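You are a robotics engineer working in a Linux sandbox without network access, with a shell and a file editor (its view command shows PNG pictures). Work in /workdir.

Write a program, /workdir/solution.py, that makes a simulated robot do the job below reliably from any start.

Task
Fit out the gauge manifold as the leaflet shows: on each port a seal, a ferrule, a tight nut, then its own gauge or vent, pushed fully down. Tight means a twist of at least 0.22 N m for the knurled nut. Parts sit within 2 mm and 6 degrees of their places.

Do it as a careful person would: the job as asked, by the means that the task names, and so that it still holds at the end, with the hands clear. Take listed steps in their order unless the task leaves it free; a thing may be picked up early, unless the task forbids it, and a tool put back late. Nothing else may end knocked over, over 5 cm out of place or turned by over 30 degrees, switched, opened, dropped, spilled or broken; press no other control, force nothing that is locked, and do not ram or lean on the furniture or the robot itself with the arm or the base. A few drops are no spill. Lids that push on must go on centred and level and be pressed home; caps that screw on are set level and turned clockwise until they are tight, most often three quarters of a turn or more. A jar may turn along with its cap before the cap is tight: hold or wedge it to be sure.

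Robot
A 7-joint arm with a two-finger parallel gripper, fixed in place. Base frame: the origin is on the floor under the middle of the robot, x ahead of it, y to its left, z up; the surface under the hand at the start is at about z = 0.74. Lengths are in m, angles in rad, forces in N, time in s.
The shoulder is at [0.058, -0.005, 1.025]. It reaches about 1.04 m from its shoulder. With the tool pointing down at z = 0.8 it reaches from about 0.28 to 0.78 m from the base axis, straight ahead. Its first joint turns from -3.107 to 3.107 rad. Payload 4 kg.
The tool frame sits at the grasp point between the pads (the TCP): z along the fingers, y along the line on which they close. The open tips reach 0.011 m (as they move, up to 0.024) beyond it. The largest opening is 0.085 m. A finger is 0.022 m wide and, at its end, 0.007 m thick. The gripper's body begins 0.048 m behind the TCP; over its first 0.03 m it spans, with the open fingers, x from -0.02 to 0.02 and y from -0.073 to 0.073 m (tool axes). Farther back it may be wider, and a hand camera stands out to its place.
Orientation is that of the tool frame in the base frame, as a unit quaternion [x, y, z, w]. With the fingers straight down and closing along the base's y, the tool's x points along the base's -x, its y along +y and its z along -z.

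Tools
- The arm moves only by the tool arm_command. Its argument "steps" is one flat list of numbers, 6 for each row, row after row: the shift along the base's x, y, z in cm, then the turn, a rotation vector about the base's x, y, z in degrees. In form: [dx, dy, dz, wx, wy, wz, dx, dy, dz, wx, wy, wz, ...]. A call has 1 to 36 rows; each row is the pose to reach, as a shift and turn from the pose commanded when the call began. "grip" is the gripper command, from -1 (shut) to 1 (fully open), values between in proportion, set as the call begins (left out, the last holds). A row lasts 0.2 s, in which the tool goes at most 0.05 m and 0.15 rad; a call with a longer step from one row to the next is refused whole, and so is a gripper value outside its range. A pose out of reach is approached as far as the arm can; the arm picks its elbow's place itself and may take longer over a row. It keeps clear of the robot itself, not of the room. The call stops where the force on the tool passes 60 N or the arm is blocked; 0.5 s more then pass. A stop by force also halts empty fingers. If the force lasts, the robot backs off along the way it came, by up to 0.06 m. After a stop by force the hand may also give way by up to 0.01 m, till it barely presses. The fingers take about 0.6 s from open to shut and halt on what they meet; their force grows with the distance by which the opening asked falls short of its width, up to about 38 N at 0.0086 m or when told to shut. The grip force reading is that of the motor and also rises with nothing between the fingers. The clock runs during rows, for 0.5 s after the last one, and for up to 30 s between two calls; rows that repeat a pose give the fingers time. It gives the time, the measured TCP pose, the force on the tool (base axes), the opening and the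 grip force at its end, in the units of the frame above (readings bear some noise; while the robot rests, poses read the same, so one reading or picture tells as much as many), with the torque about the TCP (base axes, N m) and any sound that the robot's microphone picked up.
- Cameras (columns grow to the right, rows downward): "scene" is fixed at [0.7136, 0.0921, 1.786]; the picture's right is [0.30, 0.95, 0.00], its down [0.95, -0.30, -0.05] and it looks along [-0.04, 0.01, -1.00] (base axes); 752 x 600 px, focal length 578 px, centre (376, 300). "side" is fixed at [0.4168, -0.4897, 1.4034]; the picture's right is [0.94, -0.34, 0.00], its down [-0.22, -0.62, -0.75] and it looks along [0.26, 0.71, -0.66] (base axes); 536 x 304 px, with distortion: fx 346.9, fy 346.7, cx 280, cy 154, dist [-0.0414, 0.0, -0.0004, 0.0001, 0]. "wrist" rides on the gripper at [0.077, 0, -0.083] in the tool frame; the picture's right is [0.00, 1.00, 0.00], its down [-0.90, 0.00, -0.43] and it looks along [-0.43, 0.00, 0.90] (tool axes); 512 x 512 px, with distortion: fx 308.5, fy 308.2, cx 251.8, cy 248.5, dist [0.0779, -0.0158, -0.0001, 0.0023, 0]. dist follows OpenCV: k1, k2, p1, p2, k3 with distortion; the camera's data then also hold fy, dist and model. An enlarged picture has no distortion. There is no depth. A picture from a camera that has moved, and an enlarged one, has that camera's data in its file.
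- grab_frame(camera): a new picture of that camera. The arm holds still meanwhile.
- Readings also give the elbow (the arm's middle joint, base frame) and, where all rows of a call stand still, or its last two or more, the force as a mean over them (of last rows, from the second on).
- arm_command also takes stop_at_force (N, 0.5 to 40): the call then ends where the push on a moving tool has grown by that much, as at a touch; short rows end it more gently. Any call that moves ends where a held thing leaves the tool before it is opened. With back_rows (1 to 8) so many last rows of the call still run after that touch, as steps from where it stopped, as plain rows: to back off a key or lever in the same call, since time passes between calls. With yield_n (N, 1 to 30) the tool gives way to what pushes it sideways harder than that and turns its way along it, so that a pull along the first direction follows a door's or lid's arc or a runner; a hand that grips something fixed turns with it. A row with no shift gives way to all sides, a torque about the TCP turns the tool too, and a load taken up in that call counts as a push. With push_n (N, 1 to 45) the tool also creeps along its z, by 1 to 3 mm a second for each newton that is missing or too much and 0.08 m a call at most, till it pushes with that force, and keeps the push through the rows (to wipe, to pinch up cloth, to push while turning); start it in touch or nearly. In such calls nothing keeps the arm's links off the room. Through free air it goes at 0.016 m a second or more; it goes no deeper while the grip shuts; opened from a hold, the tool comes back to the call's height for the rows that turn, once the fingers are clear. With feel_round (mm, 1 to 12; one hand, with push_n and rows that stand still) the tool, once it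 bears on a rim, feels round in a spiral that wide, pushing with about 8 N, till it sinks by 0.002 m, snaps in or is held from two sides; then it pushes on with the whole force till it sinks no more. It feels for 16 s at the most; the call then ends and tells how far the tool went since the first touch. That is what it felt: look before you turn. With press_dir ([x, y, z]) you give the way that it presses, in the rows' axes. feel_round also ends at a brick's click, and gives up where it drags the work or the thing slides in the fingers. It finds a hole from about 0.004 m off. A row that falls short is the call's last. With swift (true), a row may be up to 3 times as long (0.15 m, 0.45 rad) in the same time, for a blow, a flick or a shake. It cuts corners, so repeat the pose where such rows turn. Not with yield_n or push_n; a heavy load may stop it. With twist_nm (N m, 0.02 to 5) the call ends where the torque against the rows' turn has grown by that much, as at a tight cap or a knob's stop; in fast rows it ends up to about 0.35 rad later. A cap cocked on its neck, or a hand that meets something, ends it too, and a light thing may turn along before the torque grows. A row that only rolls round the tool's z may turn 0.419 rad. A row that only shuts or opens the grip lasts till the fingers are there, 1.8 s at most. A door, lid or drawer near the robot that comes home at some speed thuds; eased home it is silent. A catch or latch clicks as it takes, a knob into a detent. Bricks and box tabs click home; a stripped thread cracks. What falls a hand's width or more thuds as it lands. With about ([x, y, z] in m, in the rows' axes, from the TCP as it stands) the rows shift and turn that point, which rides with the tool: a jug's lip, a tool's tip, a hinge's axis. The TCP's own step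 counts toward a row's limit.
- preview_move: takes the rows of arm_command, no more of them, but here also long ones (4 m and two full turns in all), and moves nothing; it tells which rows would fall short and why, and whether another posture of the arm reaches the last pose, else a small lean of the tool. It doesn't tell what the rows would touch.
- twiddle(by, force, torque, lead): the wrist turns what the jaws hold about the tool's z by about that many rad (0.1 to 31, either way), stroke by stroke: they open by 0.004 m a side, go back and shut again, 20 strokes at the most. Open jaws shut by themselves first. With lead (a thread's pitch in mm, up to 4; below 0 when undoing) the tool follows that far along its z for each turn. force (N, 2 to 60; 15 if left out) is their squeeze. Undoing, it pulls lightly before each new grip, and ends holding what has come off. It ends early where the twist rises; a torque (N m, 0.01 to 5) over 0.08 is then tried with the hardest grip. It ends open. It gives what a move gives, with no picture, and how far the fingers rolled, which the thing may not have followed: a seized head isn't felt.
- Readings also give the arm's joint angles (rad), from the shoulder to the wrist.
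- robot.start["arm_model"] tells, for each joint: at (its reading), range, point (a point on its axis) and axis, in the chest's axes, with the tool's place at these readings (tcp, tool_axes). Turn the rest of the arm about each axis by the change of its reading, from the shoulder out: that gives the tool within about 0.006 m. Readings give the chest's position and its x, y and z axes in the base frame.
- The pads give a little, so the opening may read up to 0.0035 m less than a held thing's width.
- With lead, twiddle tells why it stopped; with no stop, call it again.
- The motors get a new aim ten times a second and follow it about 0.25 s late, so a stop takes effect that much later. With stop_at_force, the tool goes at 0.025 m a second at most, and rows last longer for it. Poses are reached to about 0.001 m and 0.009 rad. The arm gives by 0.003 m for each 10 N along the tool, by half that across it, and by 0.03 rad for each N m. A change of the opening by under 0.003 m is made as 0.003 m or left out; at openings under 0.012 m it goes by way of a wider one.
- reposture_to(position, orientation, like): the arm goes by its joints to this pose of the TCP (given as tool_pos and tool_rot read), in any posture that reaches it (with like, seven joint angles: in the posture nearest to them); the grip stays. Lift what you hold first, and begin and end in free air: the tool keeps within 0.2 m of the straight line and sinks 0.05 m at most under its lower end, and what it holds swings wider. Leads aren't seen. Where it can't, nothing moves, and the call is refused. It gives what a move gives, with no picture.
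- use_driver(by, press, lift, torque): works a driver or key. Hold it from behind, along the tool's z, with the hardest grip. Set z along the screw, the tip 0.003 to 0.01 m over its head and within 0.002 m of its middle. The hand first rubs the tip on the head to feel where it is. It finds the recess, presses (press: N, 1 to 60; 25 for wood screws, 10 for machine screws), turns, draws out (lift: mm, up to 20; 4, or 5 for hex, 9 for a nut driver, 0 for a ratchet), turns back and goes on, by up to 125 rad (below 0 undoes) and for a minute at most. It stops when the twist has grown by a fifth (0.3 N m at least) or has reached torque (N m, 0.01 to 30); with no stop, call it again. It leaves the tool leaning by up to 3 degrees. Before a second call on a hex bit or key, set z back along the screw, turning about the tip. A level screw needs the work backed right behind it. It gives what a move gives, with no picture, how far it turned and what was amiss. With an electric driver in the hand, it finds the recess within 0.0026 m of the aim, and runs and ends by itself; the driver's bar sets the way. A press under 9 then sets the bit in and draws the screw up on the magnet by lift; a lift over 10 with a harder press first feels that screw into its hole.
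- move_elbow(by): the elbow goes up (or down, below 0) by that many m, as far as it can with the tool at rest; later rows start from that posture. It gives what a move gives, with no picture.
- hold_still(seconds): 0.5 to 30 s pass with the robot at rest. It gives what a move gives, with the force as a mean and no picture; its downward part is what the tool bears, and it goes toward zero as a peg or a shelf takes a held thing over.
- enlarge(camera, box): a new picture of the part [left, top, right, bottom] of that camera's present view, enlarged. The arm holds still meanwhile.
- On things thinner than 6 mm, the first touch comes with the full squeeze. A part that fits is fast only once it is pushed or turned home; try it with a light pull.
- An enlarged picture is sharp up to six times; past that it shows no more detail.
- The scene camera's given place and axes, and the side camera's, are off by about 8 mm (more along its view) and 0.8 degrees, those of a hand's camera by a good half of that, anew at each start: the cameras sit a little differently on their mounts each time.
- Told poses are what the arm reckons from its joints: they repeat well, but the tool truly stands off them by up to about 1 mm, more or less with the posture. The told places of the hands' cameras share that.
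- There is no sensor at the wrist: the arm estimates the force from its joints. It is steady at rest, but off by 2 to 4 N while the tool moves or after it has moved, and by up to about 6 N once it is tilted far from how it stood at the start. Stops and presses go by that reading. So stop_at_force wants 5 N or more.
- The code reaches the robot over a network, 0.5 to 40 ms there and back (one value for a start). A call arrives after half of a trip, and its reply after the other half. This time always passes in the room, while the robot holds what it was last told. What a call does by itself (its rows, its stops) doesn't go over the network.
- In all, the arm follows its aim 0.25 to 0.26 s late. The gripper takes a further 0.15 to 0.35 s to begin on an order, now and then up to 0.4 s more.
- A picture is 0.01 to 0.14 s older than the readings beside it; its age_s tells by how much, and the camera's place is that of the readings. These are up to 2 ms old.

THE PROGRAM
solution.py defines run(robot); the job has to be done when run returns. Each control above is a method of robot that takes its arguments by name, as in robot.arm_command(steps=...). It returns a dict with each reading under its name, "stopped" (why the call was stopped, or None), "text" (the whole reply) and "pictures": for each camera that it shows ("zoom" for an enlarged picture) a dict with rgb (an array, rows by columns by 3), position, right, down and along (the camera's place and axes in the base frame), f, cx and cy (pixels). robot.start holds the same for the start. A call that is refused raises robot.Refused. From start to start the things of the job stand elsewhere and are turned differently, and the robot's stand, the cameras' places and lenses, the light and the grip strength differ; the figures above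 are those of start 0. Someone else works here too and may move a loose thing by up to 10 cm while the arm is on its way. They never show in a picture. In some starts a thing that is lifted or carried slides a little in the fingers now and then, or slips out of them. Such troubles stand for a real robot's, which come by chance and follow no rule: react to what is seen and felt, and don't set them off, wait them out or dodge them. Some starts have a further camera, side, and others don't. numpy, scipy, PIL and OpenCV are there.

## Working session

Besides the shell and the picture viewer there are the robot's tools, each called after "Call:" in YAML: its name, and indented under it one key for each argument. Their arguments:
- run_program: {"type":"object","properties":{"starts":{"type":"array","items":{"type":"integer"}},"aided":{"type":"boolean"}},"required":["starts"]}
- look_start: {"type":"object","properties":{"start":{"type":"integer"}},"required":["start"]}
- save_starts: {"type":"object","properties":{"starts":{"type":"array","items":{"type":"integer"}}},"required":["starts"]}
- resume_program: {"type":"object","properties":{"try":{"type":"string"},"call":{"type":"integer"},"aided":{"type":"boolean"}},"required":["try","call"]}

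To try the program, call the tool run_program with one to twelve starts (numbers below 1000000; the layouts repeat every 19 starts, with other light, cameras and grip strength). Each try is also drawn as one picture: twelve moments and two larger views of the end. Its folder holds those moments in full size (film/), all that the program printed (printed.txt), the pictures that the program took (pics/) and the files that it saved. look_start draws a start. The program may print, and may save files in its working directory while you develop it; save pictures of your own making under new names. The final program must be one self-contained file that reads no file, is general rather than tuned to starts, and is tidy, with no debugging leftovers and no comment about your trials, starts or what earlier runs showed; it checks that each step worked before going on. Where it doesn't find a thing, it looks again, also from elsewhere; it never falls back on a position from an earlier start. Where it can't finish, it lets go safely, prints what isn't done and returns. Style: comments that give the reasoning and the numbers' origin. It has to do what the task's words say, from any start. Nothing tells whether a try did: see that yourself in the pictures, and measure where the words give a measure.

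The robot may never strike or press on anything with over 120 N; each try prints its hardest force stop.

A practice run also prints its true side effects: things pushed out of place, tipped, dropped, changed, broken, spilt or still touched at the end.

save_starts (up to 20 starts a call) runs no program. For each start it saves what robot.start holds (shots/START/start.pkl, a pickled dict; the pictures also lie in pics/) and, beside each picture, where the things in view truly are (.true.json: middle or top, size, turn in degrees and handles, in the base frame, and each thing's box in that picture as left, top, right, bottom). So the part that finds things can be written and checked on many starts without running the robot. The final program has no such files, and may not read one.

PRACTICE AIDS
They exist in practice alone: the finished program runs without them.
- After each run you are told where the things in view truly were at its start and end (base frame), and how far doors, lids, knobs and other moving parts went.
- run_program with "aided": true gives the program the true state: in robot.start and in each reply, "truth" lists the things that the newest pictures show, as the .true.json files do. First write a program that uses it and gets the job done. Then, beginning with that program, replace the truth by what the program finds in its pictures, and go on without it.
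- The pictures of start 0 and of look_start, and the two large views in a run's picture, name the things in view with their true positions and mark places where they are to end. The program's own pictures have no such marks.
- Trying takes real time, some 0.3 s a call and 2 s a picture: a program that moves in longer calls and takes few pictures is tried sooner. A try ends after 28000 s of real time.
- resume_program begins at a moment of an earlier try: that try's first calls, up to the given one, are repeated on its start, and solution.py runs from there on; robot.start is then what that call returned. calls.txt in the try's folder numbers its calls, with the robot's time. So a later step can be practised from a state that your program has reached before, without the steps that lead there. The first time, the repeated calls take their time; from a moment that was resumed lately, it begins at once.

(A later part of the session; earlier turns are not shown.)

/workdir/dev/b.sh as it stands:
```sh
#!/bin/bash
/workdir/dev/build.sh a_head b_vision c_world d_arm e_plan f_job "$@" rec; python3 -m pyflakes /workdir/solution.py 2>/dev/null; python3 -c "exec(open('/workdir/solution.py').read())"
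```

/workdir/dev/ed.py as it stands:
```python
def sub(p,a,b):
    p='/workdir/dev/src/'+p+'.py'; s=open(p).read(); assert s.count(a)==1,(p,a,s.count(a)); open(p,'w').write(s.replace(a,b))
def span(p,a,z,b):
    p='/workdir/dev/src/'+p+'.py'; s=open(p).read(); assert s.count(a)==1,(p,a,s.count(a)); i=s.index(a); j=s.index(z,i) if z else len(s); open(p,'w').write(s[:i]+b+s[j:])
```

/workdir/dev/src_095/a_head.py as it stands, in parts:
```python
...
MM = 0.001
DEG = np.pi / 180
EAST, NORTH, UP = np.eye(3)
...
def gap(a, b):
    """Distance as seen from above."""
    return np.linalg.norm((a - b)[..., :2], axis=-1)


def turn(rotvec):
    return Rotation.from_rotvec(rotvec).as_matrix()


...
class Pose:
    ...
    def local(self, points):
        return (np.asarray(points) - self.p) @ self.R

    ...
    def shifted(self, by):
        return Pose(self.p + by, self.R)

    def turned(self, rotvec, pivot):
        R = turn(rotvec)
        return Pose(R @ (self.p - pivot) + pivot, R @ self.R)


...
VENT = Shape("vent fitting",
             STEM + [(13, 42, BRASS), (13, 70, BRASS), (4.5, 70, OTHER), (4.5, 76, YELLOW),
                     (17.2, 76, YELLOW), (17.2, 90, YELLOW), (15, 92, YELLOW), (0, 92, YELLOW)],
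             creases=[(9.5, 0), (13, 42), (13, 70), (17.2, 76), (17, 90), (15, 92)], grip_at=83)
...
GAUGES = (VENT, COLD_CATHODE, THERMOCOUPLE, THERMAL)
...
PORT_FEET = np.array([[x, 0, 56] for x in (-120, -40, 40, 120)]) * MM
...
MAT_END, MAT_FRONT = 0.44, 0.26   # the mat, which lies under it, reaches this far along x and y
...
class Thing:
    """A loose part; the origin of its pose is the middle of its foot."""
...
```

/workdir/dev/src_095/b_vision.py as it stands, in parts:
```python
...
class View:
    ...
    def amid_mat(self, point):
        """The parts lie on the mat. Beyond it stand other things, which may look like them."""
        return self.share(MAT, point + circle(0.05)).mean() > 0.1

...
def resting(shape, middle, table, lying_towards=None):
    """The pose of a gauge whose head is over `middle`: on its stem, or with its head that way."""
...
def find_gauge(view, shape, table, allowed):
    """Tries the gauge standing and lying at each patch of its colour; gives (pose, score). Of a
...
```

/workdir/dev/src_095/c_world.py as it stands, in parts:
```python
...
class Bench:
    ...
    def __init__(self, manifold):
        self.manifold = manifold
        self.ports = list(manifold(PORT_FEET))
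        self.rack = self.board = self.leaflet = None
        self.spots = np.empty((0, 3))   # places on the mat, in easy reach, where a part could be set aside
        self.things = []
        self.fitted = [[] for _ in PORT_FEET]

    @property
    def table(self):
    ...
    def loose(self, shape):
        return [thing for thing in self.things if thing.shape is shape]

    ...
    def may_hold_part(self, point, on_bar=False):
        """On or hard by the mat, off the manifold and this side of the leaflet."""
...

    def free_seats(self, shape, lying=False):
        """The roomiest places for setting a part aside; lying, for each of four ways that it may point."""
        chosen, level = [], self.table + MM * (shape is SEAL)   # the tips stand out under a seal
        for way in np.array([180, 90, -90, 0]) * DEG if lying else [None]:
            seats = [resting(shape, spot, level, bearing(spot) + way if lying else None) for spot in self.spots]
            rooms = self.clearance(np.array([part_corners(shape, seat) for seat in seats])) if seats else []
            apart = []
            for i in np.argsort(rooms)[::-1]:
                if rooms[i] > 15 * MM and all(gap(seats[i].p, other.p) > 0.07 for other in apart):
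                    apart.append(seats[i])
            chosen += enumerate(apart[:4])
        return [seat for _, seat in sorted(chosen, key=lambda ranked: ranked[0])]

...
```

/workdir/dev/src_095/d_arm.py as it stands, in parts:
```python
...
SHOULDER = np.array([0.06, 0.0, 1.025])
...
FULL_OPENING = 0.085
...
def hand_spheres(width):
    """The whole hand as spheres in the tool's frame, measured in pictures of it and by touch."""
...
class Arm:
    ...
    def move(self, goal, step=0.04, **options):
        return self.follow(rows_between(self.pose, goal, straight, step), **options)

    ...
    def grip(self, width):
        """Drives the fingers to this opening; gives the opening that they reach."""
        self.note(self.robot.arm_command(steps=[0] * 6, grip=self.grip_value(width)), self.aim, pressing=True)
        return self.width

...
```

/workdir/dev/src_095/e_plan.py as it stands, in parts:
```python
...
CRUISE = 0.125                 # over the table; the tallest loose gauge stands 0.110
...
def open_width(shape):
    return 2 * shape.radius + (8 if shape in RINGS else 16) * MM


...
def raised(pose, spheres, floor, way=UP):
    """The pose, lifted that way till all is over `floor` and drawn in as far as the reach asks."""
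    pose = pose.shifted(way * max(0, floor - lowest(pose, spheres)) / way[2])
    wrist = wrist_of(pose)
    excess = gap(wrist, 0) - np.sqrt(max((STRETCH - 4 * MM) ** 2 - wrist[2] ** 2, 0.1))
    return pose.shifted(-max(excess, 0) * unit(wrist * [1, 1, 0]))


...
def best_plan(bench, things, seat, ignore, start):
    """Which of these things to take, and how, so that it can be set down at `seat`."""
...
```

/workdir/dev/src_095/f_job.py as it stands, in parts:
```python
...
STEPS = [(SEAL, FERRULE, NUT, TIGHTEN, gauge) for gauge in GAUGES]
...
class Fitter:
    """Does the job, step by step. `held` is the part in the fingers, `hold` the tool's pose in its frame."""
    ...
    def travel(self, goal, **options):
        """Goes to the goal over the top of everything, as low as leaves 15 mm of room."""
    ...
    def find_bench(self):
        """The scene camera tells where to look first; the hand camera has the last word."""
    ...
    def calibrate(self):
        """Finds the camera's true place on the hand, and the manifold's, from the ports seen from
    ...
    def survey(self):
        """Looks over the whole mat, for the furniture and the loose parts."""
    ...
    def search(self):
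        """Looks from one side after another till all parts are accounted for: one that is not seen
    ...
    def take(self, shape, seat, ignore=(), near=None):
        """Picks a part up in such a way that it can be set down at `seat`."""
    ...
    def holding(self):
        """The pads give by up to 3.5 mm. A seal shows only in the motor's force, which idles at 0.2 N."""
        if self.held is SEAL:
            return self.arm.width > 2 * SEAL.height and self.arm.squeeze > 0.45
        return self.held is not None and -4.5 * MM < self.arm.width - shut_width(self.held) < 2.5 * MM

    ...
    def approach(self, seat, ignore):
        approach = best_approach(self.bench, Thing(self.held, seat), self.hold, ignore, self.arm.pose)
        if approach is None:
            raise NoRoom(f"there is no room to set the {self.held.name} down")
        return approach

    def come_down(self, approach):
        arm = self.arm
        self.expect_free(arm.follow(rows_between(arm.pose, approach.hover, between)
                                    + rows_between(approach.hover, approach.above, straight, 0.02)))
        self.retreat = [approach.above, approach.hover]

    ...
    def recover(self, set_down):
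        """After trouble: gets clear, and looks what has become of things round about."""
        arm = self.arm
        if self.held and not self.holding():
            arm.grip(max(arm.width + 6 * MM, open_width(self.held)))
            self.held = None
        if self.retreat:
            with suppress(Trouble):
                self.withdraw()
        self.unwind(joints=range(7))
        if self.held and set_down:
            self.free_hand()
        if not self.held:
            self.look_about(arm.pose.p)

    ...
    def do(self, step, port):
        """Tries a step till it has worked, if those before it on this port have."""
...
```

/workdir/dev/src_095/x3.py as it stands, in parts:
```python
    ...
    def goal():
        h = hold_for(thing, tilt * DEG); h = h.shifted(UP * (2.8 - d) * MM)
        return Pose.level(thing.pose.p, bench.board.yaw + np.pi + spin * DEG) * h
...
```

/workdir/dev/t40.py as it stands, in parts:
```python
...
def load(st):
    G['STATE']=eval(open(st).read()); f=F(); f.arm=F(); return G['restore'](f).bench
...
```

```bash
cd /workdir && sed -n 165,381p dev/src/b_vision.py; grep -n "amid_mat\|may_hold_part" dev/src/[a-f]_*.py
```

```text
def fit_shape(view, shape, pose, ways, stretch=1.0):
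    """Fits a part's edges; which of them show is settled anew once it is nearly found."""
    for these in (ways, [(shift, rotvec, 1) for shift, rotvec, _ in ways]):
        points, directions = shape.edges(pose.local(view.camera.p) / stretch)
        pose, score = fit_edges(view, (points * stretch, directions * stretch), pose, pose(points.mean(0)), these)
    return pose, score


def sight_lines(view, point):
    """Two directions across the line of sight to a point, and the one along it."""
    ray = unit(point - view.camera.p)
    up = unit(np.cross(view.camera.R[:, 0], ray))
    return np.cross(ray, up), up, ray


def sideways(step, count):
    return [slide(EAST, step, count), slide(NORTH, step, count)]


def frame_points(half_x, half_y, z, step=8):
    """Points round a rectangle; the arguments are in mm."""
    xs, ys = (np.linspace(-h, h, 2 + int(2 * h / step)) for h in (half_x, half_y))
    return np.vstack([lattice(xs, [-half_y, half_y], [z]), lattice([-half_x, half_x], ys, [z])]) * MM


def on_leaflet(points):
    return points[:, :1] * EAST + points[:, 1:2] * LEAFLET_SLOPE + 0.15 * LEAFLET_SLOPE


# Each pattern has its colour just inside the body's rim, and lacks it just outside.
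MANIFOLD_LOOK = [(frame_points(151, 19, 56), WHITE, 1), (frame_points(159, 27, 56), WHITE, -1),
                 (lattice([-179, -173], [-10, 0, 10], [52]) * MM, YELLOW, 0.3),
                 (lattice([-110, -88, 88, 110], [-58, -45, 45, 58], [6]) * MM, DARK, 0.3)]
RACK_LOOK = [(frame_points(61, 61, 30, 12), DARK, 0.5), (frame_points(25, 25, 30, 12), DARK, 0.5),
             (frame_points(69, 69, 30, 12), DARK, -0.6), (frame_points(85, 85, 0, 16), MAT, 0.3)]
BOARD_LOOK = [(frame_points(51, 51, 3, 12), WHITE, 0.6), (frame_points(10, 10, 3), WHITE, 0.4),
              (frame_points(59, 59, 3, 12), WHITE, -0.6), (frame_points(66, 66, 0, 16), MAT, 0.3)]
LEAFLET_LOOK = [(on_leaflet(frame_points(208, 146, 0, 16)), WHITE, 0.5),
                (on_leaflet(frame_points(218, 156, 0, 16)), WHITE, -0.3),
                (on_leaflet(lattice([-260, -240, -225, -216, 216, 225, 240, 260],
                                    [-140, -110, -80, -50], [0]) * MM), WHITE, -0.3),
                (on_leaflet(lattice(np.linspace(-200, 200, 21), [-144, -130], [0]) * MM), WHITE, 0.5),
                (lattice(np.linspace(-200, 200, 21), [-5, -15], [0]) * MM, MAT, 0.4)]


def on_table(step, count, turn_step, turn_count):
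    return sideways(step, count) + [swing(UP, turn_step, turn_count)]


def find_manifold(view, table):
    """Tries the bar at every heading from each yellow patch that could be its end cap."""
    fits = [fit_colours([view], MANIFOLD_LOOK, Pose.level(cap - END_CAP), cap,
                        on_table(5 * MM, 1, 3 * DEG, 60))
            for cap in view.blobs(YELLOW, table + END_CAP[2], 100e-6) if 0.25 < gap(cap, 0) < 1.1]
    pose, score = max(fits, key=lambda fit: fit[1], default=(None, 0))
    return pose if score > 0.85 else None


def find_square(views, look, near):
    """The rack or the seals' board, within 0.2 m of `near`."""
    pose, _ = fit_colours(views, look, near, near.p, on_table(12 * MM, 17, 15 * DEG, 3))
    return fit_colours(views, look, pose, pose.p, on_table(3 * MM, 2, 3 * DEG, 3))


def fit_ridges(view, board):
    """The board is square; only the edges of its ridges tell which way round it lies."""
    points = lattice(np.linspace(-44, 44, 45), [-35.5, -24.5, 24.5, 35.5], [RIDGE_TOP / MM]) * MM
    fits = [fit_edges(view, (points, np.tile(EAST, (len(points), 1))), board.turned(UP * quarter, board.p),
                      board.p, on_table(MM, 4, 1.5 * DEG, 3)) for quarter in (0, np.pi / 2)]
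    log('ridges', [(round(p.yaw / DEG), round(float(s), 2)) for p, s in fits]) #DEV
    return max(fits, key=lambda fit: fit[1])


def follow_square(view, look, pose):
    """Where the rack or the board is now. It is sought anew only if its old place is in view and bare."""
    if not view.overlooks(pose.p):
        return pose
    if view.share(MAT, pose(frame_points(45, 45, 0))).mean() < 0.1:
        nearby, score = fit_colours([view], look, pose, pose.p, on_table(3 * MM, 2, 3 * DEG, 1))
        return nearby if score > 1 and gap(nearby.p, pose.p) > 3 * MM else pose
    moved, score = find_square([view], look, pose)
    return moved if score > 0.8 else pose


def find_leaflet(views, near):
    return fit_colours(views, LEAFLET_LOOK, near, near.p, on_table(14 * MM, 12, 4 * DEG, 9))


def ring_contrast(view, shape):
    """An image in which this kind of ring is brighter than its hole and than its surroundings,
    and the difference that counts as full."""
    r, g, b = cv2.split(view.even)
    if shape is FERRULE:
        return np.maximum((r + g) / 2 - b, -10), 40   # else black on teal would pass for brass
    if shape is NUT:
        return np.minimum(r, b), 45
    return -(g + b) / 2, 35


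def find_rings(view, shape, foot_z, around, reach, least):
    """Level rings within `reach` of `around`, as (score, foot), the best first. The score is the
    share of 16 spokes along which the ring stands out, so a partly hidden one still counts."""
    step = 1.25 * MM
    count = int(reach / step) + 24
    ticks = np.arange(-count, count + 1) * step
    plane = lattice(around[0] + ticks, around[1] + ticks, [foot_z + shape.height])
    plane = plane.reshape(len(ticks), len(ticks), 3)
    image, full = ring_contrast(view, shape)
    flat = view.sample(np.where(view.unseen > 0, np.float32("nan"), image), plane, beyond=np.nan)
    inner, outer = shape.outline[:, 0].min(), shape.radius

    def at(offset):
        i, j = 24 + np.round(offset[:2] / step).astype(int)
        return flat[i:i + len(ticks) - 48, j:j + len(ticks) - 48]

    score = 0
    for spoke in circle(1, n=16):
        beside = np.maximum(at(spoke * (inner - 3.5 * MM)), at(spoke * (outer + 3.5 * MM)))
        score = score + np.nan_to_num(np.clip((at(spoke * (inner + outer) / 2) - beside) / full, -0.5, 1.5))
    score = cv2.GaussianBlur(score / 16, (0, 0), 0.7)
    found = []
    while score.max() > least and len(found) < 8:
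        i, j = np.unravel_index(score.argmax(), score.shape)
        found.append((score[i, j], plane[i + 24, j + 24] - UP * shape.height))
        cv2.circle(score, (int(j), int(i)), int(1.6 * outer / step), 0, -1)
    return found


def gauge_look(shape, pose, camera):
    """The colour pattern of a gauge: its faces, and a rim round them that lacks its colours. Small
    faces weigh by the root of their size, as it is they that tell standing from lying."""
    eye, up = pose.local(camera), pose.R[2]
    faces, rim = {}, []
    for (r0, z0), (r1, z1), finish in shape.stretches():
        length = np.hypot(r1 - r0, z1 - z0)
        count = max(1, round(length / (4 * MM)))
        for share in (np.arange(count) + 0.5) / count if finish != OTHER else ():
            r = r0 + share * (r1 - r0)
            ring = circle(r, z0 + share * (z1 - z0), max(5, int(1.5 * r / MM)))
            normal = (unit(ring * [1, 1, 0]) * (z1 - z0) - UP * (r1 - r0)) / length
            sight = unit(eye - ring)
            facing = np.sum(normal * sight, 1)
            shows = (facing > 0.35) & ~shape.hides(ring, eye)
            if finish in SHINE:
                shows &= (2 * facing[:, None] * normal - sight) @ up > 0.4
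            else:
                rim += [ring + 3.5 * MM * normal, ring + 7 * MM * normal]
            faces.setdefault(SHINE.get(finish, finish), []).extend(ring[shows])
    faces = {colour: np.array(points) for colour, points in faces.items() if len(points) > 2}
    rim = np.vstack(rim)
    rim = rim[~shape.hides(rim, eye) & ~shape.hides(rim, 2 * rim - eye)]
    rim = rim[::1 + len(rim) // 120]
    total = sum(np.sqrt(len(points)) for points in faces.values())
    return ([(points[::1 + len(points) // 90], colour, np.sqrt(len(points)) / total)
             for colour, points in faces.items()]
            + [(rim, colour, -1.0) for colour in {PAINT[shape], max(faces, key=lambda c: len(faces[c]))}])


def resting(shape, middle, table, lying_towards=None):
    """The pose of a gauge whose head is over `middle`: on its stem, or with its head that way."""
    if lying_towards is None:
        return Pose.level([middle[0], middle[1], table])
    # The vent's knob is too short to lie on, so it rests on knob and stem, head 6 degrees up.
    pitch = 84 * DEG if shape is VENT else 90 * DEG
    R = turn(UP * lying_towards) @ turn(NORTH * pitch)
    return Pose(np.append(middle[:2], table + shape.radius) - R[:, 2] * shape.grip_at, R)


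def fit_gauge(view, shape, pose, step, count):
    ways = sideways(step, count) if pose.axis[2] > 0.7 else on_table(step, count, 8 * DEG, 1)
    return fit_colours([view], gauge_look(shape, pose, view.camera.p), pose, pose(UP * shape.grip_at), ways)


def find_gauge(view, shape, table, allowed):
    """Tries the gauge standing and lying at each patch of its colour; gives (pose, score). Of a
    gauge that is partly hidden, one can't tell whether it stands or lies."""
    def heads(colour, height, least):
        return [head for head in view.blobs(colour, table + height, least)
                if allowed(head) and view.overlooks(head) and view.sees(head + circle(shape.radius + 8 * MM)).all()]

    fits = [fit_gauge(view, shape, resting(shape, head, table), 4 * MM, 5)
            for colour in ([GREEN, DARK] if shape is THERMOCOUPLE else [PAINT[shape]])   # its top is black
            for head in heads(colour, shape.grip_at, 150e-6)]
    fits += [fit_gauge(view, shape, resting(shape, head, table, towards), 5 * MM, 3)
             for head in heads(PAINT[shape], shape.radius, 300e-6) for towards in np.arange(12) * 30 * DEG]
    pose, score = max(fits, key=lambda fit: fit[1], default=(None, 0))
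    if score < 0.3 or view.sees(part_corners(shape, pose)).mean() < 0.85:
        return None, 0
    return fit_gauge(view, shape, pose, 2 * MM, 1)


def upended(view, pose):
    """Whether a nut there shows its open side."""
    up, down = (fit_shape(view, shape, pose, sideways(0.6 * MM, 10))[1] for shape in (NUT, UPENDED_NUT))
    log('polarity', up, down) #DEV
    return down > max(up, CLEAR)


def ring_patches(view, shape):
    """The rectangle round each whole patch of such a ring's colour: its middle, and half of each side."""
    red, green, blue = cv2.split(view.even)
    if shape is FERRULE:
        mask = view.colours == YELLOW
    elif shape is NUT:   # darker grey is shadow
        mask = np.isin(view.colours, (WHITE, DARK)) & (green > 60)
    else:   # the seal's brown, about (60, 41, 34), shows only in enlargements
        mask = (red > 1.15 * green) & (red < 2.4 * green) & (blue > 0.6 * green) & (green < 90)
        mask = cv2.medianBlur(mask.astype(np.uint8), 5) > 0
    mask &= cv2.dilate(view.unseen, np.ones((5, 5), np.uint8)) == 0
    contours, _ = cv2.findContours(mask.astype(np.uint8), cv2.RETR_LIST, cv2.CHAIN_APPROX_SIMPLE)
    boxes = [cv2.boxPoints(cv2.minAreaRect(contour)) for contour in contours
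             if cv2.contourArea(contour, True) < -25 and 0 < contour.min() and contour.max() < len(mask) - 1]
    return [(box.mean(0), (box[1] - box[0]) / 2, (box[2] - box[1]) / 2) for box in boxes]


dev/src/b_vision.py:77:    def amid_mat(self, point):
dev/src/c_world.py:105:    def may_hold_part(self, point, on_bar=False):
dev/src/c_world.py:167:                pose, score = find_gauge(view, shape, self.table, self.may_hold_part)
dev/src/c_world.py:169:                if score > (0.68 if shape is VENT else 0.55) and view.amid_mat(pose.p):
dev/src/c_world.py:181:                     if not self.on_board(ring[1]) and view.amid_mat(ring[1])]
dev/src/c_world.py:188:                      if view.overlooks(foot) and self.may_hold_part(foot)
dev/src/c_world.py:203:                if self.may_hold_part(point) and view.amid_mat(point)
dev/src/c_world.py:223:            if right_size and on_mat and self.may_hold_part(middle, on_bar=True):
dev/src/e_plan.py:152:            if room.min() > min(0, room[0]) - MM and bench.may_hold_part(foot + 2 * shift, on_bar=True)]
```

```bash
cd /workdir && awk '$2>770 && $2<900' runs/095_start1048/calls.txt | tr '\n' ';' | cut -c1-3000; echo; cat dev/pm3.py; cat dev/r.sh; cat dev/build.sh
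```

```text
385 771.9 s arm_command;386 773.8 s arm_command;387 778.3 s arm_command;388 779.4 s arm_command;389 783.9 s arm_command;390 785.5 s arm_command;391 790.1 s arm_command;392 791.2 s arm_command;393 795.7 s arm_command;394 797.4 s arm_command;395 801.9 s arm_command;396 803.0 s arm_command;397 807.6 s arm_command;398 809.2 s arm_command;399 813.7 s arm_command;400 814.8 s arm_command;401 819.4 s arm_command;402 821.0 s arm_command;403 825.5 s arm_command;404 826.6 s arm_command;405 831.2 s arm_command;406 832.8 s arm_command;407 837.3 s arm_command;408 838.6 s arm_command;409 843.1 s arm_command;410 843.2 s enlarge;411 844.8 s arm_command;412 849.3 s arm_command;413 850.5 s arm_command;414 855.0 s arm_command;415 856.6 s arm_command;416 861.3 s arm_command;417 862.7 s arm_command;418 867.2 s arm_command;419 867.2 s enlarge;420 869.2 s arm_command;421 875.0 s arm_command;422 875.0 s enlarge;423 877.3 s arm_command;424 877.3 s enlarge;425 881.7 s arm_command;426 882.8 s arm_command;427 885.4 s arm_command;428 886.8 s arm_command;429 886.8 s enlarge;430 887.4 s enlarge;431 889.5 s arm_command;432 894.6 s arm_command;433 896.0 s arm_command;434 897.1 s arm_command;435 898.9 s arm_command;

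"""pm3.py RUN a b [size] : all zoom pictures of calls a..b"""
import sys,cv2,numpy as np,glob
run,a,b=sys.argv[1],int(sys.argv[2]),int(sys.argv[3]); S=int(sys.argv[4]) if len(sys.argv)>4 else 230
calls=[int(l.split()[0]) for l in open(f'/workdir/runs/{run}/calls.txt') if 'enlarge' in l]
have=dict(zip(calls,sorted(glob.glob(f'/workdir/runs/{run}/pics/*_zoom.png'),key=lambda f:int(f.split('/')[-1].split('_')[0]))))
ims=[]
for m,f in have.items():
    if a<=m<=b and not (m-1 in have and m-2 in have):
        im=cv2.resize(cv2.imread(f),(S,S),interpolation=cv2.INTER_AREA); cv2.putText(im,'%d'%m,(5,20),0,0.7,(0,0,255),2); ims.append(im)
W=1610//S
while len(ims)%W: ims.append(np.zeros_like(ims[0]))
cv2.imwrite('/workdir/v/a.png',np.vstack([np.hstack(ims[i:i+W]) for i in range(0,len(ims),W)]))
#!/bin/bash
# r.sh statefile [extra sources]
st=$1; shift; /workdir/dev/b.sh "$@"; echo "STATE = $(cat $st)" >> /workdir/solution.py
#!/bin/bash
cd /workdir/dev/src; cat $(for n in "$@"; do echo $n.py; done) > ../../solution.py
```

```bash
cd /workdir && python3 dev/pm3.py 095_start1048 455 520 268; awk '$1>=455 && $1<=500' runs/095_start1048/calls.txt | tr '\n' ';'
```

```text
455 939.5 s arm_command;456 941.2 s arm_command;457 941.2 s enlarge;458 942.8 s arm_command;459 948.3 s arm_command;460 950.0 s arm_command;461 954.1 s arm_command;462 954.1 s enlarge;463 956.4 s arm_command;464 956.4 s enlarge;465 960.8 s arm_command;466 961.9 s arm_command;467 964.4 s arm_command;468 967.5 s arm_command;469 967.5 s enlarge;470 968.0 s enlarge;471 970.1 s arm_command;472 976.8 s arm_command;473 978.9 s arm_command;474 980.0 s arm_command;475 981.9 s arm_command;476 983.6 s arm_command;477 983.6 s enlarge;478 985.7 s arm_command;479 991.3 s arm_command;480 993.0 s arm_command;481 997.1 s arm_command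;482 997.1 s enlarge;483 999.4 s arm_command;484 999.5 s enlarge;485 1003.8 s arm_command;486 1005.1 s arm_command;487 1006.9 s arm_command;488 1008.1 s arm_command;489 1009.6 s arm_command;490 1009.6 s enlarge;491 1012.7 s arm_command;492 1012.7 s enlarge;493 1014.5 s arm_command;494 1014.5 s enlarge;495 1017.0 s arm_command;496 1017.0 s enlarge;497 1020.8 s arm_command;498 1020.8 s enlarge;499 1023.5 s arm_command;500 1023.5 s enlarge;
```

View /workdir/v/a.png

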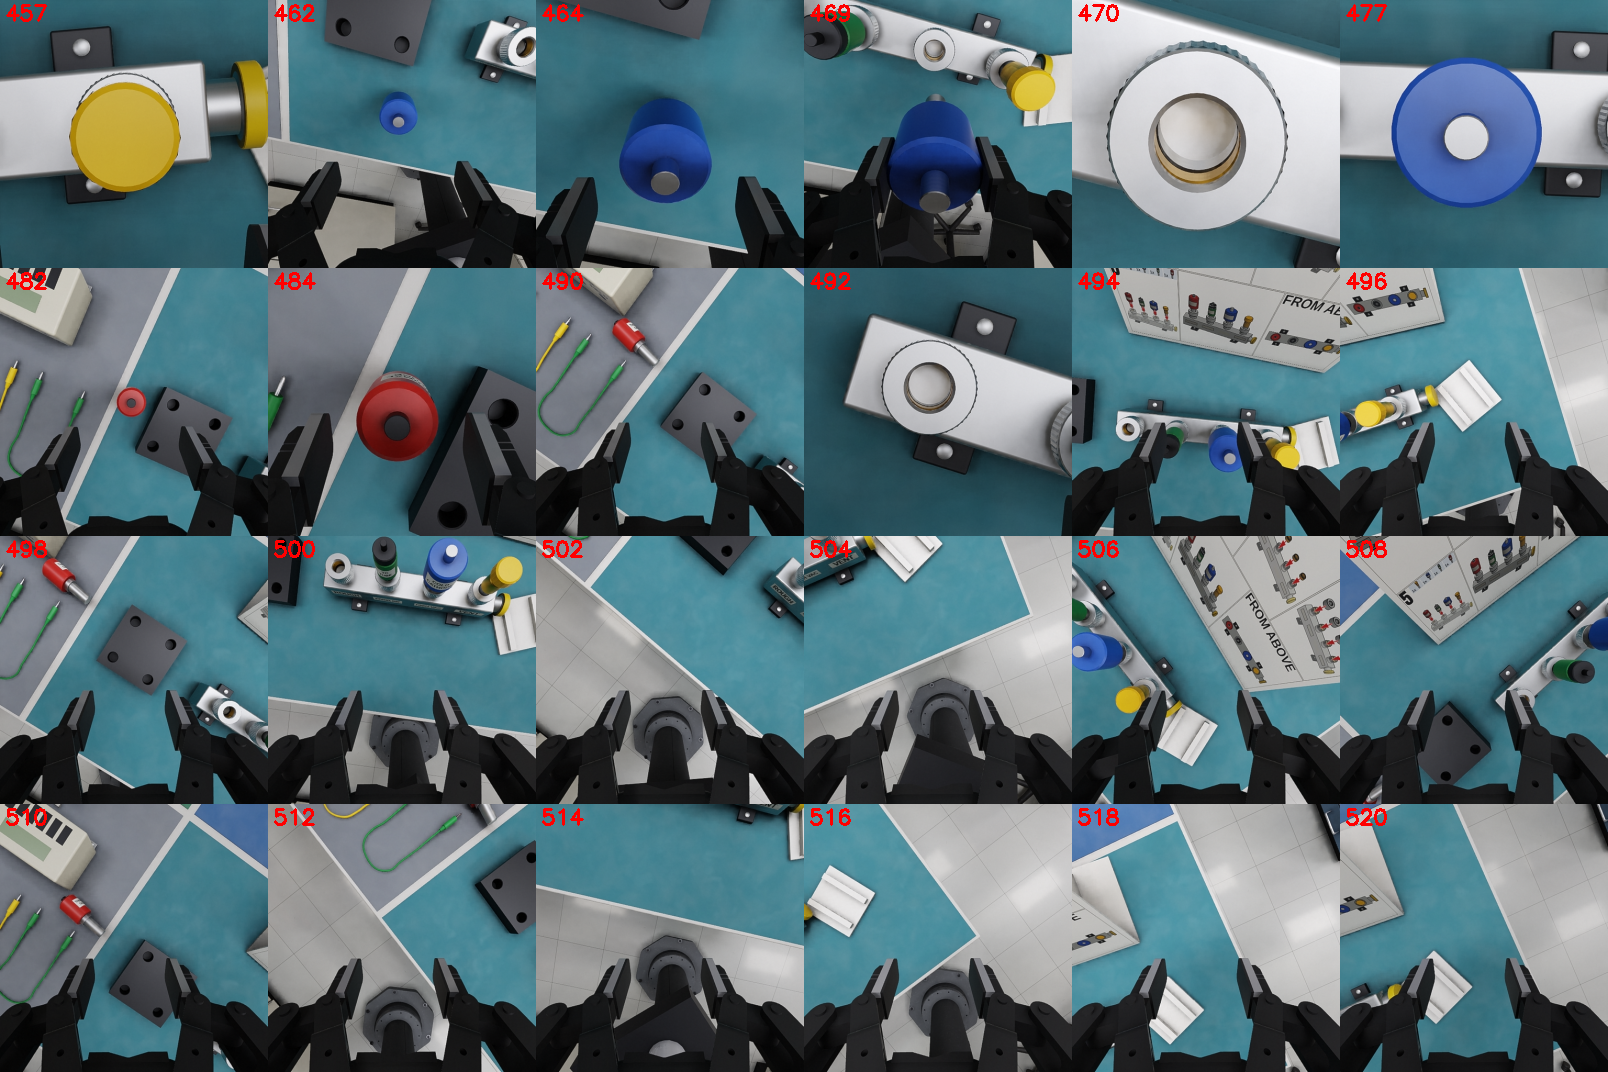

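```bash
cd /workdir && for n in 17 18 19 20 21 22 24; do echo "--- x$n"; cat dev/src/x$n.py; done; cat dev/lib.py | head -40
```

```text
--- x17

def _work(self):
    self.find_bench(); self.calibrate(); self.survey(); self.search()
    b = self.bench; rng = np.random.default_rng(int(abs(self.arm.mount).sum() * 1e9) % 2**31)
    self.done = {(s, p) for p in range(4) for s in STEPS[p][:4]}
    ports = list(range(4))
    while ports:
        port = self.next_gauge(ports); ports.remove(port); shape = GAUGES[port]
        try:
            for _ in range(150):
                if not b.loose(shape): break
                p = b.manifold([rng.uniform(-0.35, 0.38), rng.uniform(-0.2, 0.15), 0])
                if not 0.73 < gap(p, SHOULDER) < 0.85 or not b.may_hold_part(p): continue
                seat = resting(shape, p, b.table, bearing(p) + rng.uniform(-2, 2))
                if b.clearance(part_corners(shape, seat) * [1, 1, 0] + UP * (b.table + MM)) < 15 * MM: continue
                rng2 = best_plan(b, [Thing(shape, seat)], resting(shape, b.spots[len(b.spots) // 2], b.table, bearing(p) + np.pi), list(b.things), self.arm.pose)
                if not rng2: continue
                # by way of a near lying place, since no one grasp suits both
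                t = b.loose(shape)[0]
                if not best_plan(b, [t], seat, [], self.arm.pose):
                    if t.upright:
                        near = [s for s in b.free_seats(shape, True) if best_plan(b, [t], s, [], self.arm.pose) and best_plan(b, [Thing(shape, s)], seat, [t], self.arm.pose)]
                        if not near: continue
                        self.take(shape, near[0]); self.set_aside(near[0])
                    else: continue
                self.take(shape, seat); self.set_aside(seat)
                log('LAID', shape.name, 'r', gap(p, SHOULDER), 'head', wrap(heading(seat.axis) - bearing(p)) / DEG, b.manifold.local(p))
                b.things = [t for t in b.things if t.shape is not shape]
                self.search()
                break
        except Trouble as e:
            log('HOOK TROUBLE', e); self.recover(True)
        self.do(shape, port)
    self.done |= set()
Fitter.work = _work
--- x18

def _work(self):
    b, arm = self.bench, self.arm; self.do(COLD_CATHODE, 1)
    for port, f in enumerate(b.fitted):
        for shape in [s for s in f if s in (COLD_CATHODE, THERMOCOUPLE)]:
            top = b.ports[port] + UP * shape.height
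            out = -b.manifold.R[:, 1]
            for side in (180, 165, 150, 195, 210, 225):
                for d in (36, 42, 46, 50, 54, 58, 62, 66, 72, 80):
                    R = attitude(heading(-out) + side * DEG)
                    p = top + out * d * MM
                    a = Pose(p + UP * 0.03, R); g = Pose(p - UP * 0.135, R)
                    pts, rad = hand_spheres(0.0)
                    while b.clearance(g(pts)[None], rad, [port])[0] < 4 * MM and g.p[2] < a.p[2]: g = g.shifted(UP * 5 * MM)
                    if strain(g) == np.inf: log('strain', side, d); continue
                    if d == 36: self.travel(a.shifted(UP * 0.03), grip=-1)
                    arm.move(a)
                    st = self.descend(g, slow=0, force=6)
                    log('PROBE', shape.name, 'side', side, 'd', d, (arm.pose.local(top) * 1000).round(1), 'limit', round((top[2] - g.p[2]) * 1000), bool(st), arm.reply['ft_force'])
                    arm.move(a, 0.03)
Fitter.work = _work
--- x19

def _work(self):
    self.find_bench(); self.calibrate(); self.survey(); self.search()
    b = self.bench; rng = np.random.default_rng(int(abs(self.arm.mount).sum() * 1e9) % 2**31)
    def check(tag):
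        for t in self.robot.grab_frame(camera='scene').get('truth') or []:
            for s in GAUGES:
                if s.name == t['name']:
                    L = b.loose(s)
                    ok = L and gap(L[0].middle, np.array(t['centre'])) < 0.012 and L[0].upright == (t['tilt'] < 45)
                    if not ok or s is THERMOCOUPLE: log('CHECK', tag, s.name, 'ok' if ok else 'WRONG', np.array(t['centre']), t['tilt'], b.manifold.local(t['centre']), L and (L[0].middle, L[0].upright))
    check('start')
    for shape in (THERMOCOUPLE, THERMOCOUPLE, VENT, THERMOCOUPLE):
        try:
            for _ in range(60):
                if not b.loose(shape): break
                k = rng.choice([0, 0, 0, 0, 1, 2])
                if k == 0: p = b.manifold([rng.uniform(0.43, 0.46), rng.uniform(-0.2, 0.2), 0])
                elif k == 1: p = b.manifold([-rng.uniform(0.40, 0.43), rng.uniform(-0.2, 0.2), 0])
                else: p = b.rack([rng.choice([-1, 1]) * 0.09, rng.uniform(-0.06, 0.06), 0])
                if not 0.4 < gap(p, SHOULDER) < 0.85 or not b.may_hold_part(p): continue
                seat = resting(shape, p, b.table)
                if not best_plan(b, b.loose(shape), seat, [], self.arm.pose): continue
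                self.take(shape, seat); self.set_aside(seat)
                log('LAID', shape.name, k, b.manifold.local(p))
                b.things = [t for t in b.things if t.shape is not shape]
                self.survey(); self.search(); check('moved')
                break
        except Trouble as e:
            log('HOOK TROUBLE', e); self.recover(True)
    self.done = {(s, p) for p in range(4) for s in STEPS[p]}
Fitter.work = _work
--- x20
def _truth(shape, point):
    T = [t for t in REC.last.get('truth') or [] if shape.name in t['name']]
    T = sorted(T, key=lambda t: gap(np.array(t['centre']), point))[:1]
    return T and (((np.array(T[0]['centre']) - point) * 1000).round(0), 'tilt', T[0]['tilt'])
_topple = Fitter.topple
def _logged_topple(f, shape, middle, way):
    log('TOPPLE before', shape.name, middle, way.round(2), 'rel', round(wrap(heading(way) - bearing(middle)) / DEG), _truth(shape, middle))
    _topple(f, shape, middle, way)
    f.robot.hold_still(seconds=0.5); f.arm.look()
    log('TOPPLE after', shape.name, _truth(shape, middle))
Fitter.topple = _logged_topple
def _fit_out(f):
    rng = np.random.default_rng(int(f.robot.start['pictures']['scene']['rgb'].sum()))
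    bench = f.bench
    for n, shape in enumerate(globals().get('KINDS', [FERRULE] * 9 + [NUT] * 2)):
        try:
            if shape in bench.missing(): f.search()
            for _ in range(3):
                for thing in [t for t in bench.things if t.askew]: f.right(thing)
            log('=====', 'test', shape.name, n)
            seats = bench.free_seats(shape, lying=True); rng.shuffle(seats)
            seat = next(s for s in seats if best_plan(bench, bench.loose(shape), s, [], f.arm.pose))
            f.take(shape, seat); approach = f.approach(seat, []); f.travel(approach.hover); f.come_down(approach)
            f.descend(approach.goal, slow=0.02); f.let_go()
            middle = seat(UP * shape.height / 2)
            f.arm.look(); log('STOOD', _truth(shape, middle))
            f.right(bench.things.append(Thing(shape, Pose.level([*middle[:2], bench.table]), askew=True, steep=True)) or bench.things[-1])
        except (Trouble, StopIteration) as e:
            log('TROUBLE', repr(e))
            for _ in range(2):
                with suppress(Trouble): f.recover(True); break
    f.done = {(s, p) for p, steps in enumerate(STEPS) for s in steps}; Fitter.fit_out = lambda f: None
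Fitter.fit_out = _fit_out
--- x21
def _fit_out(f):
    arm, bench = f.arm, f.bench
    if f.__dict__.get('tested'): return
    f.tested = True
    def find(near):
        f.look_about(near); t = min(bench.loose(SEAL), key=lambda t: gap(t.middle, near))
        f.view_from(t.middle, 0.19, 0, 20); f.measure(t); return t.middle
    seat = Pose.level(bench.spots[np.argmax(np.minimum(bench.clearance((bench.spots + UP * 0.002)[:, None]), 0.1) + 0.3 * gap(bench.spots, SHOULDER))] + UP * MM)
    f.take(SEAL, seat); f.set_aside(seat)
    at = find(seat.p); sign = 1
    for tilt, roll, off, side in ((12, 0, 0, 1), (12, 0, 0, 1), (12, 0, -3, 1), (12, 0, 0, 1), (12, 20, 0, 1), (12, 20, 0, 1), (8, 20, 0, 1), (8, 20, 0, 1), (12, 20, 3, 1), (12, 20, 3, 1), (0, 20, 0, 1), (0, 20, 0, 1), (12, 12, 3, 1), (12, 12, 3, 1)):
        yaw = bearing(at); R = attitude(yaw, tilt * DEG) @ turn(EAST * roll * DEG * sign)
        way = R[:, 1] * [1, 1, 0]; way = 0.025 * unit(way) * (sign if not roll else -np.sign(way @ R[:, 2] - 0 + 1e-9 if not tilt else (R[:, 2] - attitude(yaw, tilt * DEG)[:, 2]) @ way))
        corners = np.array([[x, y, tip_length(0)] for x in (-11 * MM, 11 * MM) for y in (-7 * MM, 7 * MM)])
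        z = (corners @ R.T)[:, 2]; corner = corners[z < z.min() + 0.1 * MM].mean(0)
        goal = Pose(np.append(at[:2], bench.table) + turn(UP * yaw)[:, 0] * off * MM - R @ corner, R)
        if strain(goal) == np.inf: log('DRAG strained', posture(goal)); continue
        f.travel(goal.shifted(UP * 0.03), grip=-1)
        f.descend(goal.shifted(-UP * 2 * MM), slow=0.012)
        z = arm.pose(corner)[2] - bench.table
        st = arm.move(arm.aim.shifted(way), 0.005, stop_at_force=20); F = arm.reply['ft_force']
        arm.move(arm.pose.shifted(UP * 0.03))
        new = find(at + way)
        log('DRAG', 'tilt', tilt, 'roll', roll * sign, 'off', off, 'z', z * 1000, 'way', (way * 1000).round(), 'moved', ((new - at) * 1000).round(), F, st)
        at = new; sign = -sign
Fitter.fit_out = _fit_out
--- x22
_do = Fitter.do
def _limited_do(f, step, port):
    if REC.n < 25: _do(f, step, port)
Fitter.do = _limited_do
--- x24
_take = Fitter.take
def _dropping_take(f, shape, seat, ignore=(), near=None):
    _take(f, shape, seat, ignore, near)
    if ignore and not f.__dict__.get('dropped'):
        f.dropped = True
        arm = f.arm
        f.travel(between(arm.pose, f.approach(seat, ignore).hover, SHARE))
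        log('TEST DROP', shape.name, arm.pose.p)
        arm.grip(open_width(shape) + 0.01); f.robot.hold_still(seconds=1); arm.grip(max(0, shut_width(shape) - 9 * MM))
        raise Trouble('test drop')
Fitter.take = _dropping_take
_do = Fitter.do
def _limited_do(f, step, port):
    if REC.n < 10 and step is not TIGHTEN: _do(f, step, port)
Fitter.do = _limited_do
Fitter.clear_ports = lambda f: None
import sys,json,time,pickle,glob,os
def log(*a): pass
def src(*names): return ''.join(open('/workdir/dev/src/%s.py'%n).read() for n in names)
import numpy as np, cv2
np.set_printoptions(precision=3,suppress=True,linewidth=200)
def recs(d):
    out=[]; f=open(f'/workdir/runs/{d}/rec.pkl','rb')
    while True:
        try: n,kw,o=pickle.load(f)
        except EOFError: break
        for p in (o.get('pictures') or {}).values():
            if isinstance(p['rgb'],str): p['rgb']=cv2.imread(f'/workdir/runs/{d}/'+p['rgb'])[:,:,::-1]
            elif p['rgb'] is not None: p['rgb']=cv2.imdecode(p['rgb'],1)
        out.append((n,kw,o))
    return out
def truth(i): return json.load(open(f'/workdir/shots/{i%19}/pics/000_scene.true.json'))['things']
def dots(im,v,P,col=(0,0,255),r=1):
    for u in v.pixels(P): cv2.circle(im,(int(round(u[0])),int(round(u[1]))),r,col,-1) if r else cv2.rectangle(im,(int(round(u[0])),int(round(u[1]))),(int(round(u[0])),int(round(u[1]))),col)
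def bgr(v): return v.rgb[:,:,::-1].copy()
def sheet(ims,cols,size=None,out='/workdir/v/a.png'):
    if size: ims=[cv2.resize(i,(size,size),interpolation=cv2.INTER_AREA) for i in ims]
    ims=list(ims)
    while len(ims)%cols: ims.append(ims[0]*0)
    cv2.imwrite(out,np.vstack([np.hstack(ims[i:i+cols]) for i in range(0,len(ims),cols)]))
PAL=np.array([(142,130,68),(255,255,255),(0,0,0),(0,220,255),(0,0,255),(255,0,0),(0,200,0),(255,0,255),(90,90,90)],np.uint8)
def bench_of(G, path):
    S=eval(open(path).read()); P=lambda p: p and G['Pose'](np.array(p[0]), np.array(p[1])); N={s.name:s for s in G['RINGS']+G['GAUGES']}
    m,*rest=map(P,S['poses']); b=G['Bench'](m); b.rack,b.board,b.leaflet=rest
    b.things=[G['Thing'](N[n],P(p),s) for n,p,s in S['things']]; b.fitted=[[N[n] for n in x] for x in S['fitted']]; b.spots=np.array(S.get('spots',b.spots))
    return b,np.array(S['mount'])
```

```bash
cd /workdir && ls shots | tr '\n' ' '; python3 - <<'E'
import json,glob,numpy as np
for s in range(19):
    f=glob.glob(f'shots/{s}/pics/*scene.true.json')
    if not f: continue
    T=json.load(open(f[0])); T=T if isinstance(T,list) else T.get('things')
    if s==0: print(T[0], sorted({t['name'] for t in T}))
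E
```

```text
0 1 10 11 12 13 14 15 16 17 18 19 2 20 21 22 23 24 25 26 27 28 29 3 30 31 32 33 34 35 36 37 38 39 4 40 41 42 43 44 45 46 47 48 49 5 50 51 52 53 54 55 56 6 7 8 9 {'name': 'rubber seal', 'centre': [0.741, -0.128, 0.757], 'size': [0.028, 0.028, 0.004], 'yaw': -98.0, 'tilt': 0, 'foot_top_z': [0.755, 0.759], 'box': [258, 371, 273, 386]} ['brass ferrule', 'cold cathode gauge', 'knurled nut', 'rubber seal', 'thermal gauge', 'thermocouple gauge', 'vent fitting']
```

```bash
cd /workdir && python3 - <<'E'
import sys; sys.path.insert(0,'dev')
from ed import *
sub('c_world','''        self.fitted = [[] for _ in PORT_FEET]
''','''        self.fitted = [[] for _ in PORT_FEET]
        self.slipped = {}               # where the hand was when a part of each kind last slipped out
''')
sub('c_world','''    def free_seats(self, shape, lying=False):
''','''    def toppled_off(self, shape, point):
        """Beyond the mat's end, a gauge is believed only within two lengths of where it slipped out."""
        return (shape in self.slipped and gap(point, self.slipped[shape]) < 0.22
                and abs(self.manifold.local(point)[0]) > MAT_END)

    def free_seats(self, shape, lying=False):
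''')
sub('c_world','''                pose, score = find_gauge(view, shape, self.table, self.may_hold_part)
                # A gauge scores 0.63 to 0.9, and a ferrule up to 0.6 as the vent's knob.
                if score > (0.68 if shape is VENT else 0.55) and view.amid_mat(pose.p):
                    found.append(Thing(shape, pose, score))
''','''                pose, score = find_gauge(view, shape, self.table,
                                         lambda head: self.may_hold_part(head) or self.toppled_off(shape, head))
                # A gauge scores 0.63 to 0.9, and a ferrule up to 0.6 as the vent's knob.
                if score > (0.68 if shape is VENT else 0.55) and (
                        view.amid_mat(pose.p) or self.toppled_off(shape, pose(UP * shape.grip_at))):
                    found.append(Thing(shape, pose, score))
''')
sub('f_job','''        if self.held and not self.holding():
            arm.grip(max(arm.width + 6 * MM, open_width(self.held)))
''','''        if self.held and not self.holding():
            self.bench.slipped[self.held] = arm.pose.p
            arm.grip(max(arm.width + 6 * MM, open_width(self.held)))
''')
E
cat > dev/src/x28.py <<'E'

def _work(f):
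    f.find_bench(); f.calibrate(); f.survey(); f.search()
    b, arm = f.bench, f.arm; rng = np.random.default_rng(int(abs(arm.mount).sum() * 1e9) % 2**31)
    f.done = {(s, p) for p in range(4) for s in STEPS[p][:4]}
    order = sorted(range(4), key=lambda p: -b.manifold.local(b.loose(GAUGES[p])[0].middle)[0])
    for port in order[:2]:
        shape = GAUGES[port]
        try:
            t = b.loose(shape)[0]; x, y, _ = b.manifold.local(t.middle)
            for k in range(80):
                p = b.manifold([0.42, y if k == 0 and x > 0.33 else rng.uniform(-0.15, 0.1), 0])
                seat = resting(shape, p, b.table)
                if gap(p, SHOULDER) < 0.86 and best_plan(b, [t], seat, [], arm.pose): break
            else: continue
            f.take(shape, seat); a = f.approach(seat, []); f.travel(a.hover); f.come_down(a)
            out = turn(UP * rng.uniform(-0.8, 0.8)) @ b.manifold.R[:, 0]
            arm.move(a.goal.shifted(UP * 0.012).turned(np.cross(UP, out) * 14 * DEG, seat.p))
            log('TEST DROP', shape.name, b.manifold.local(p), gap(p, SHOULDER))
            arm.grip(FULL_OPENING); f.robot.hold_still(seconds=1); f.retreat = None
            arm.move(raised(arm.pose, hand_spheres(FULL_OPENING), b.table + CRUISE)); arm.grip(0)
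            f.recover(False)
            for t in f.robot.grab_frame(camera='scene').get('truth') or []:
                if t['name'] == shape.name: log('LIES', b.manifold.local(t['centre']), gap(np.array(t['centre']), SHOULDER), t['tilt'])
        except Trouble as e:
            log('HOOK TROUBLE', e); f.recover(True)
        f.do(shape, port)
    f.done |= {(GAUGES[p], p) for p in order[2:]}
Fitter.work = _work
E
dev/b.sh x28; python3 -c "print([(s, s%19) for s in range(249,261)], 1048%19)"
```

```text
[(249, 2), (250, 3), (251, 4), (252, 5), (253, 6), (254, 7), (255, 8), (256, 9), (257, 10), (258, 11), (259, 12), (260, 13)] 3
```

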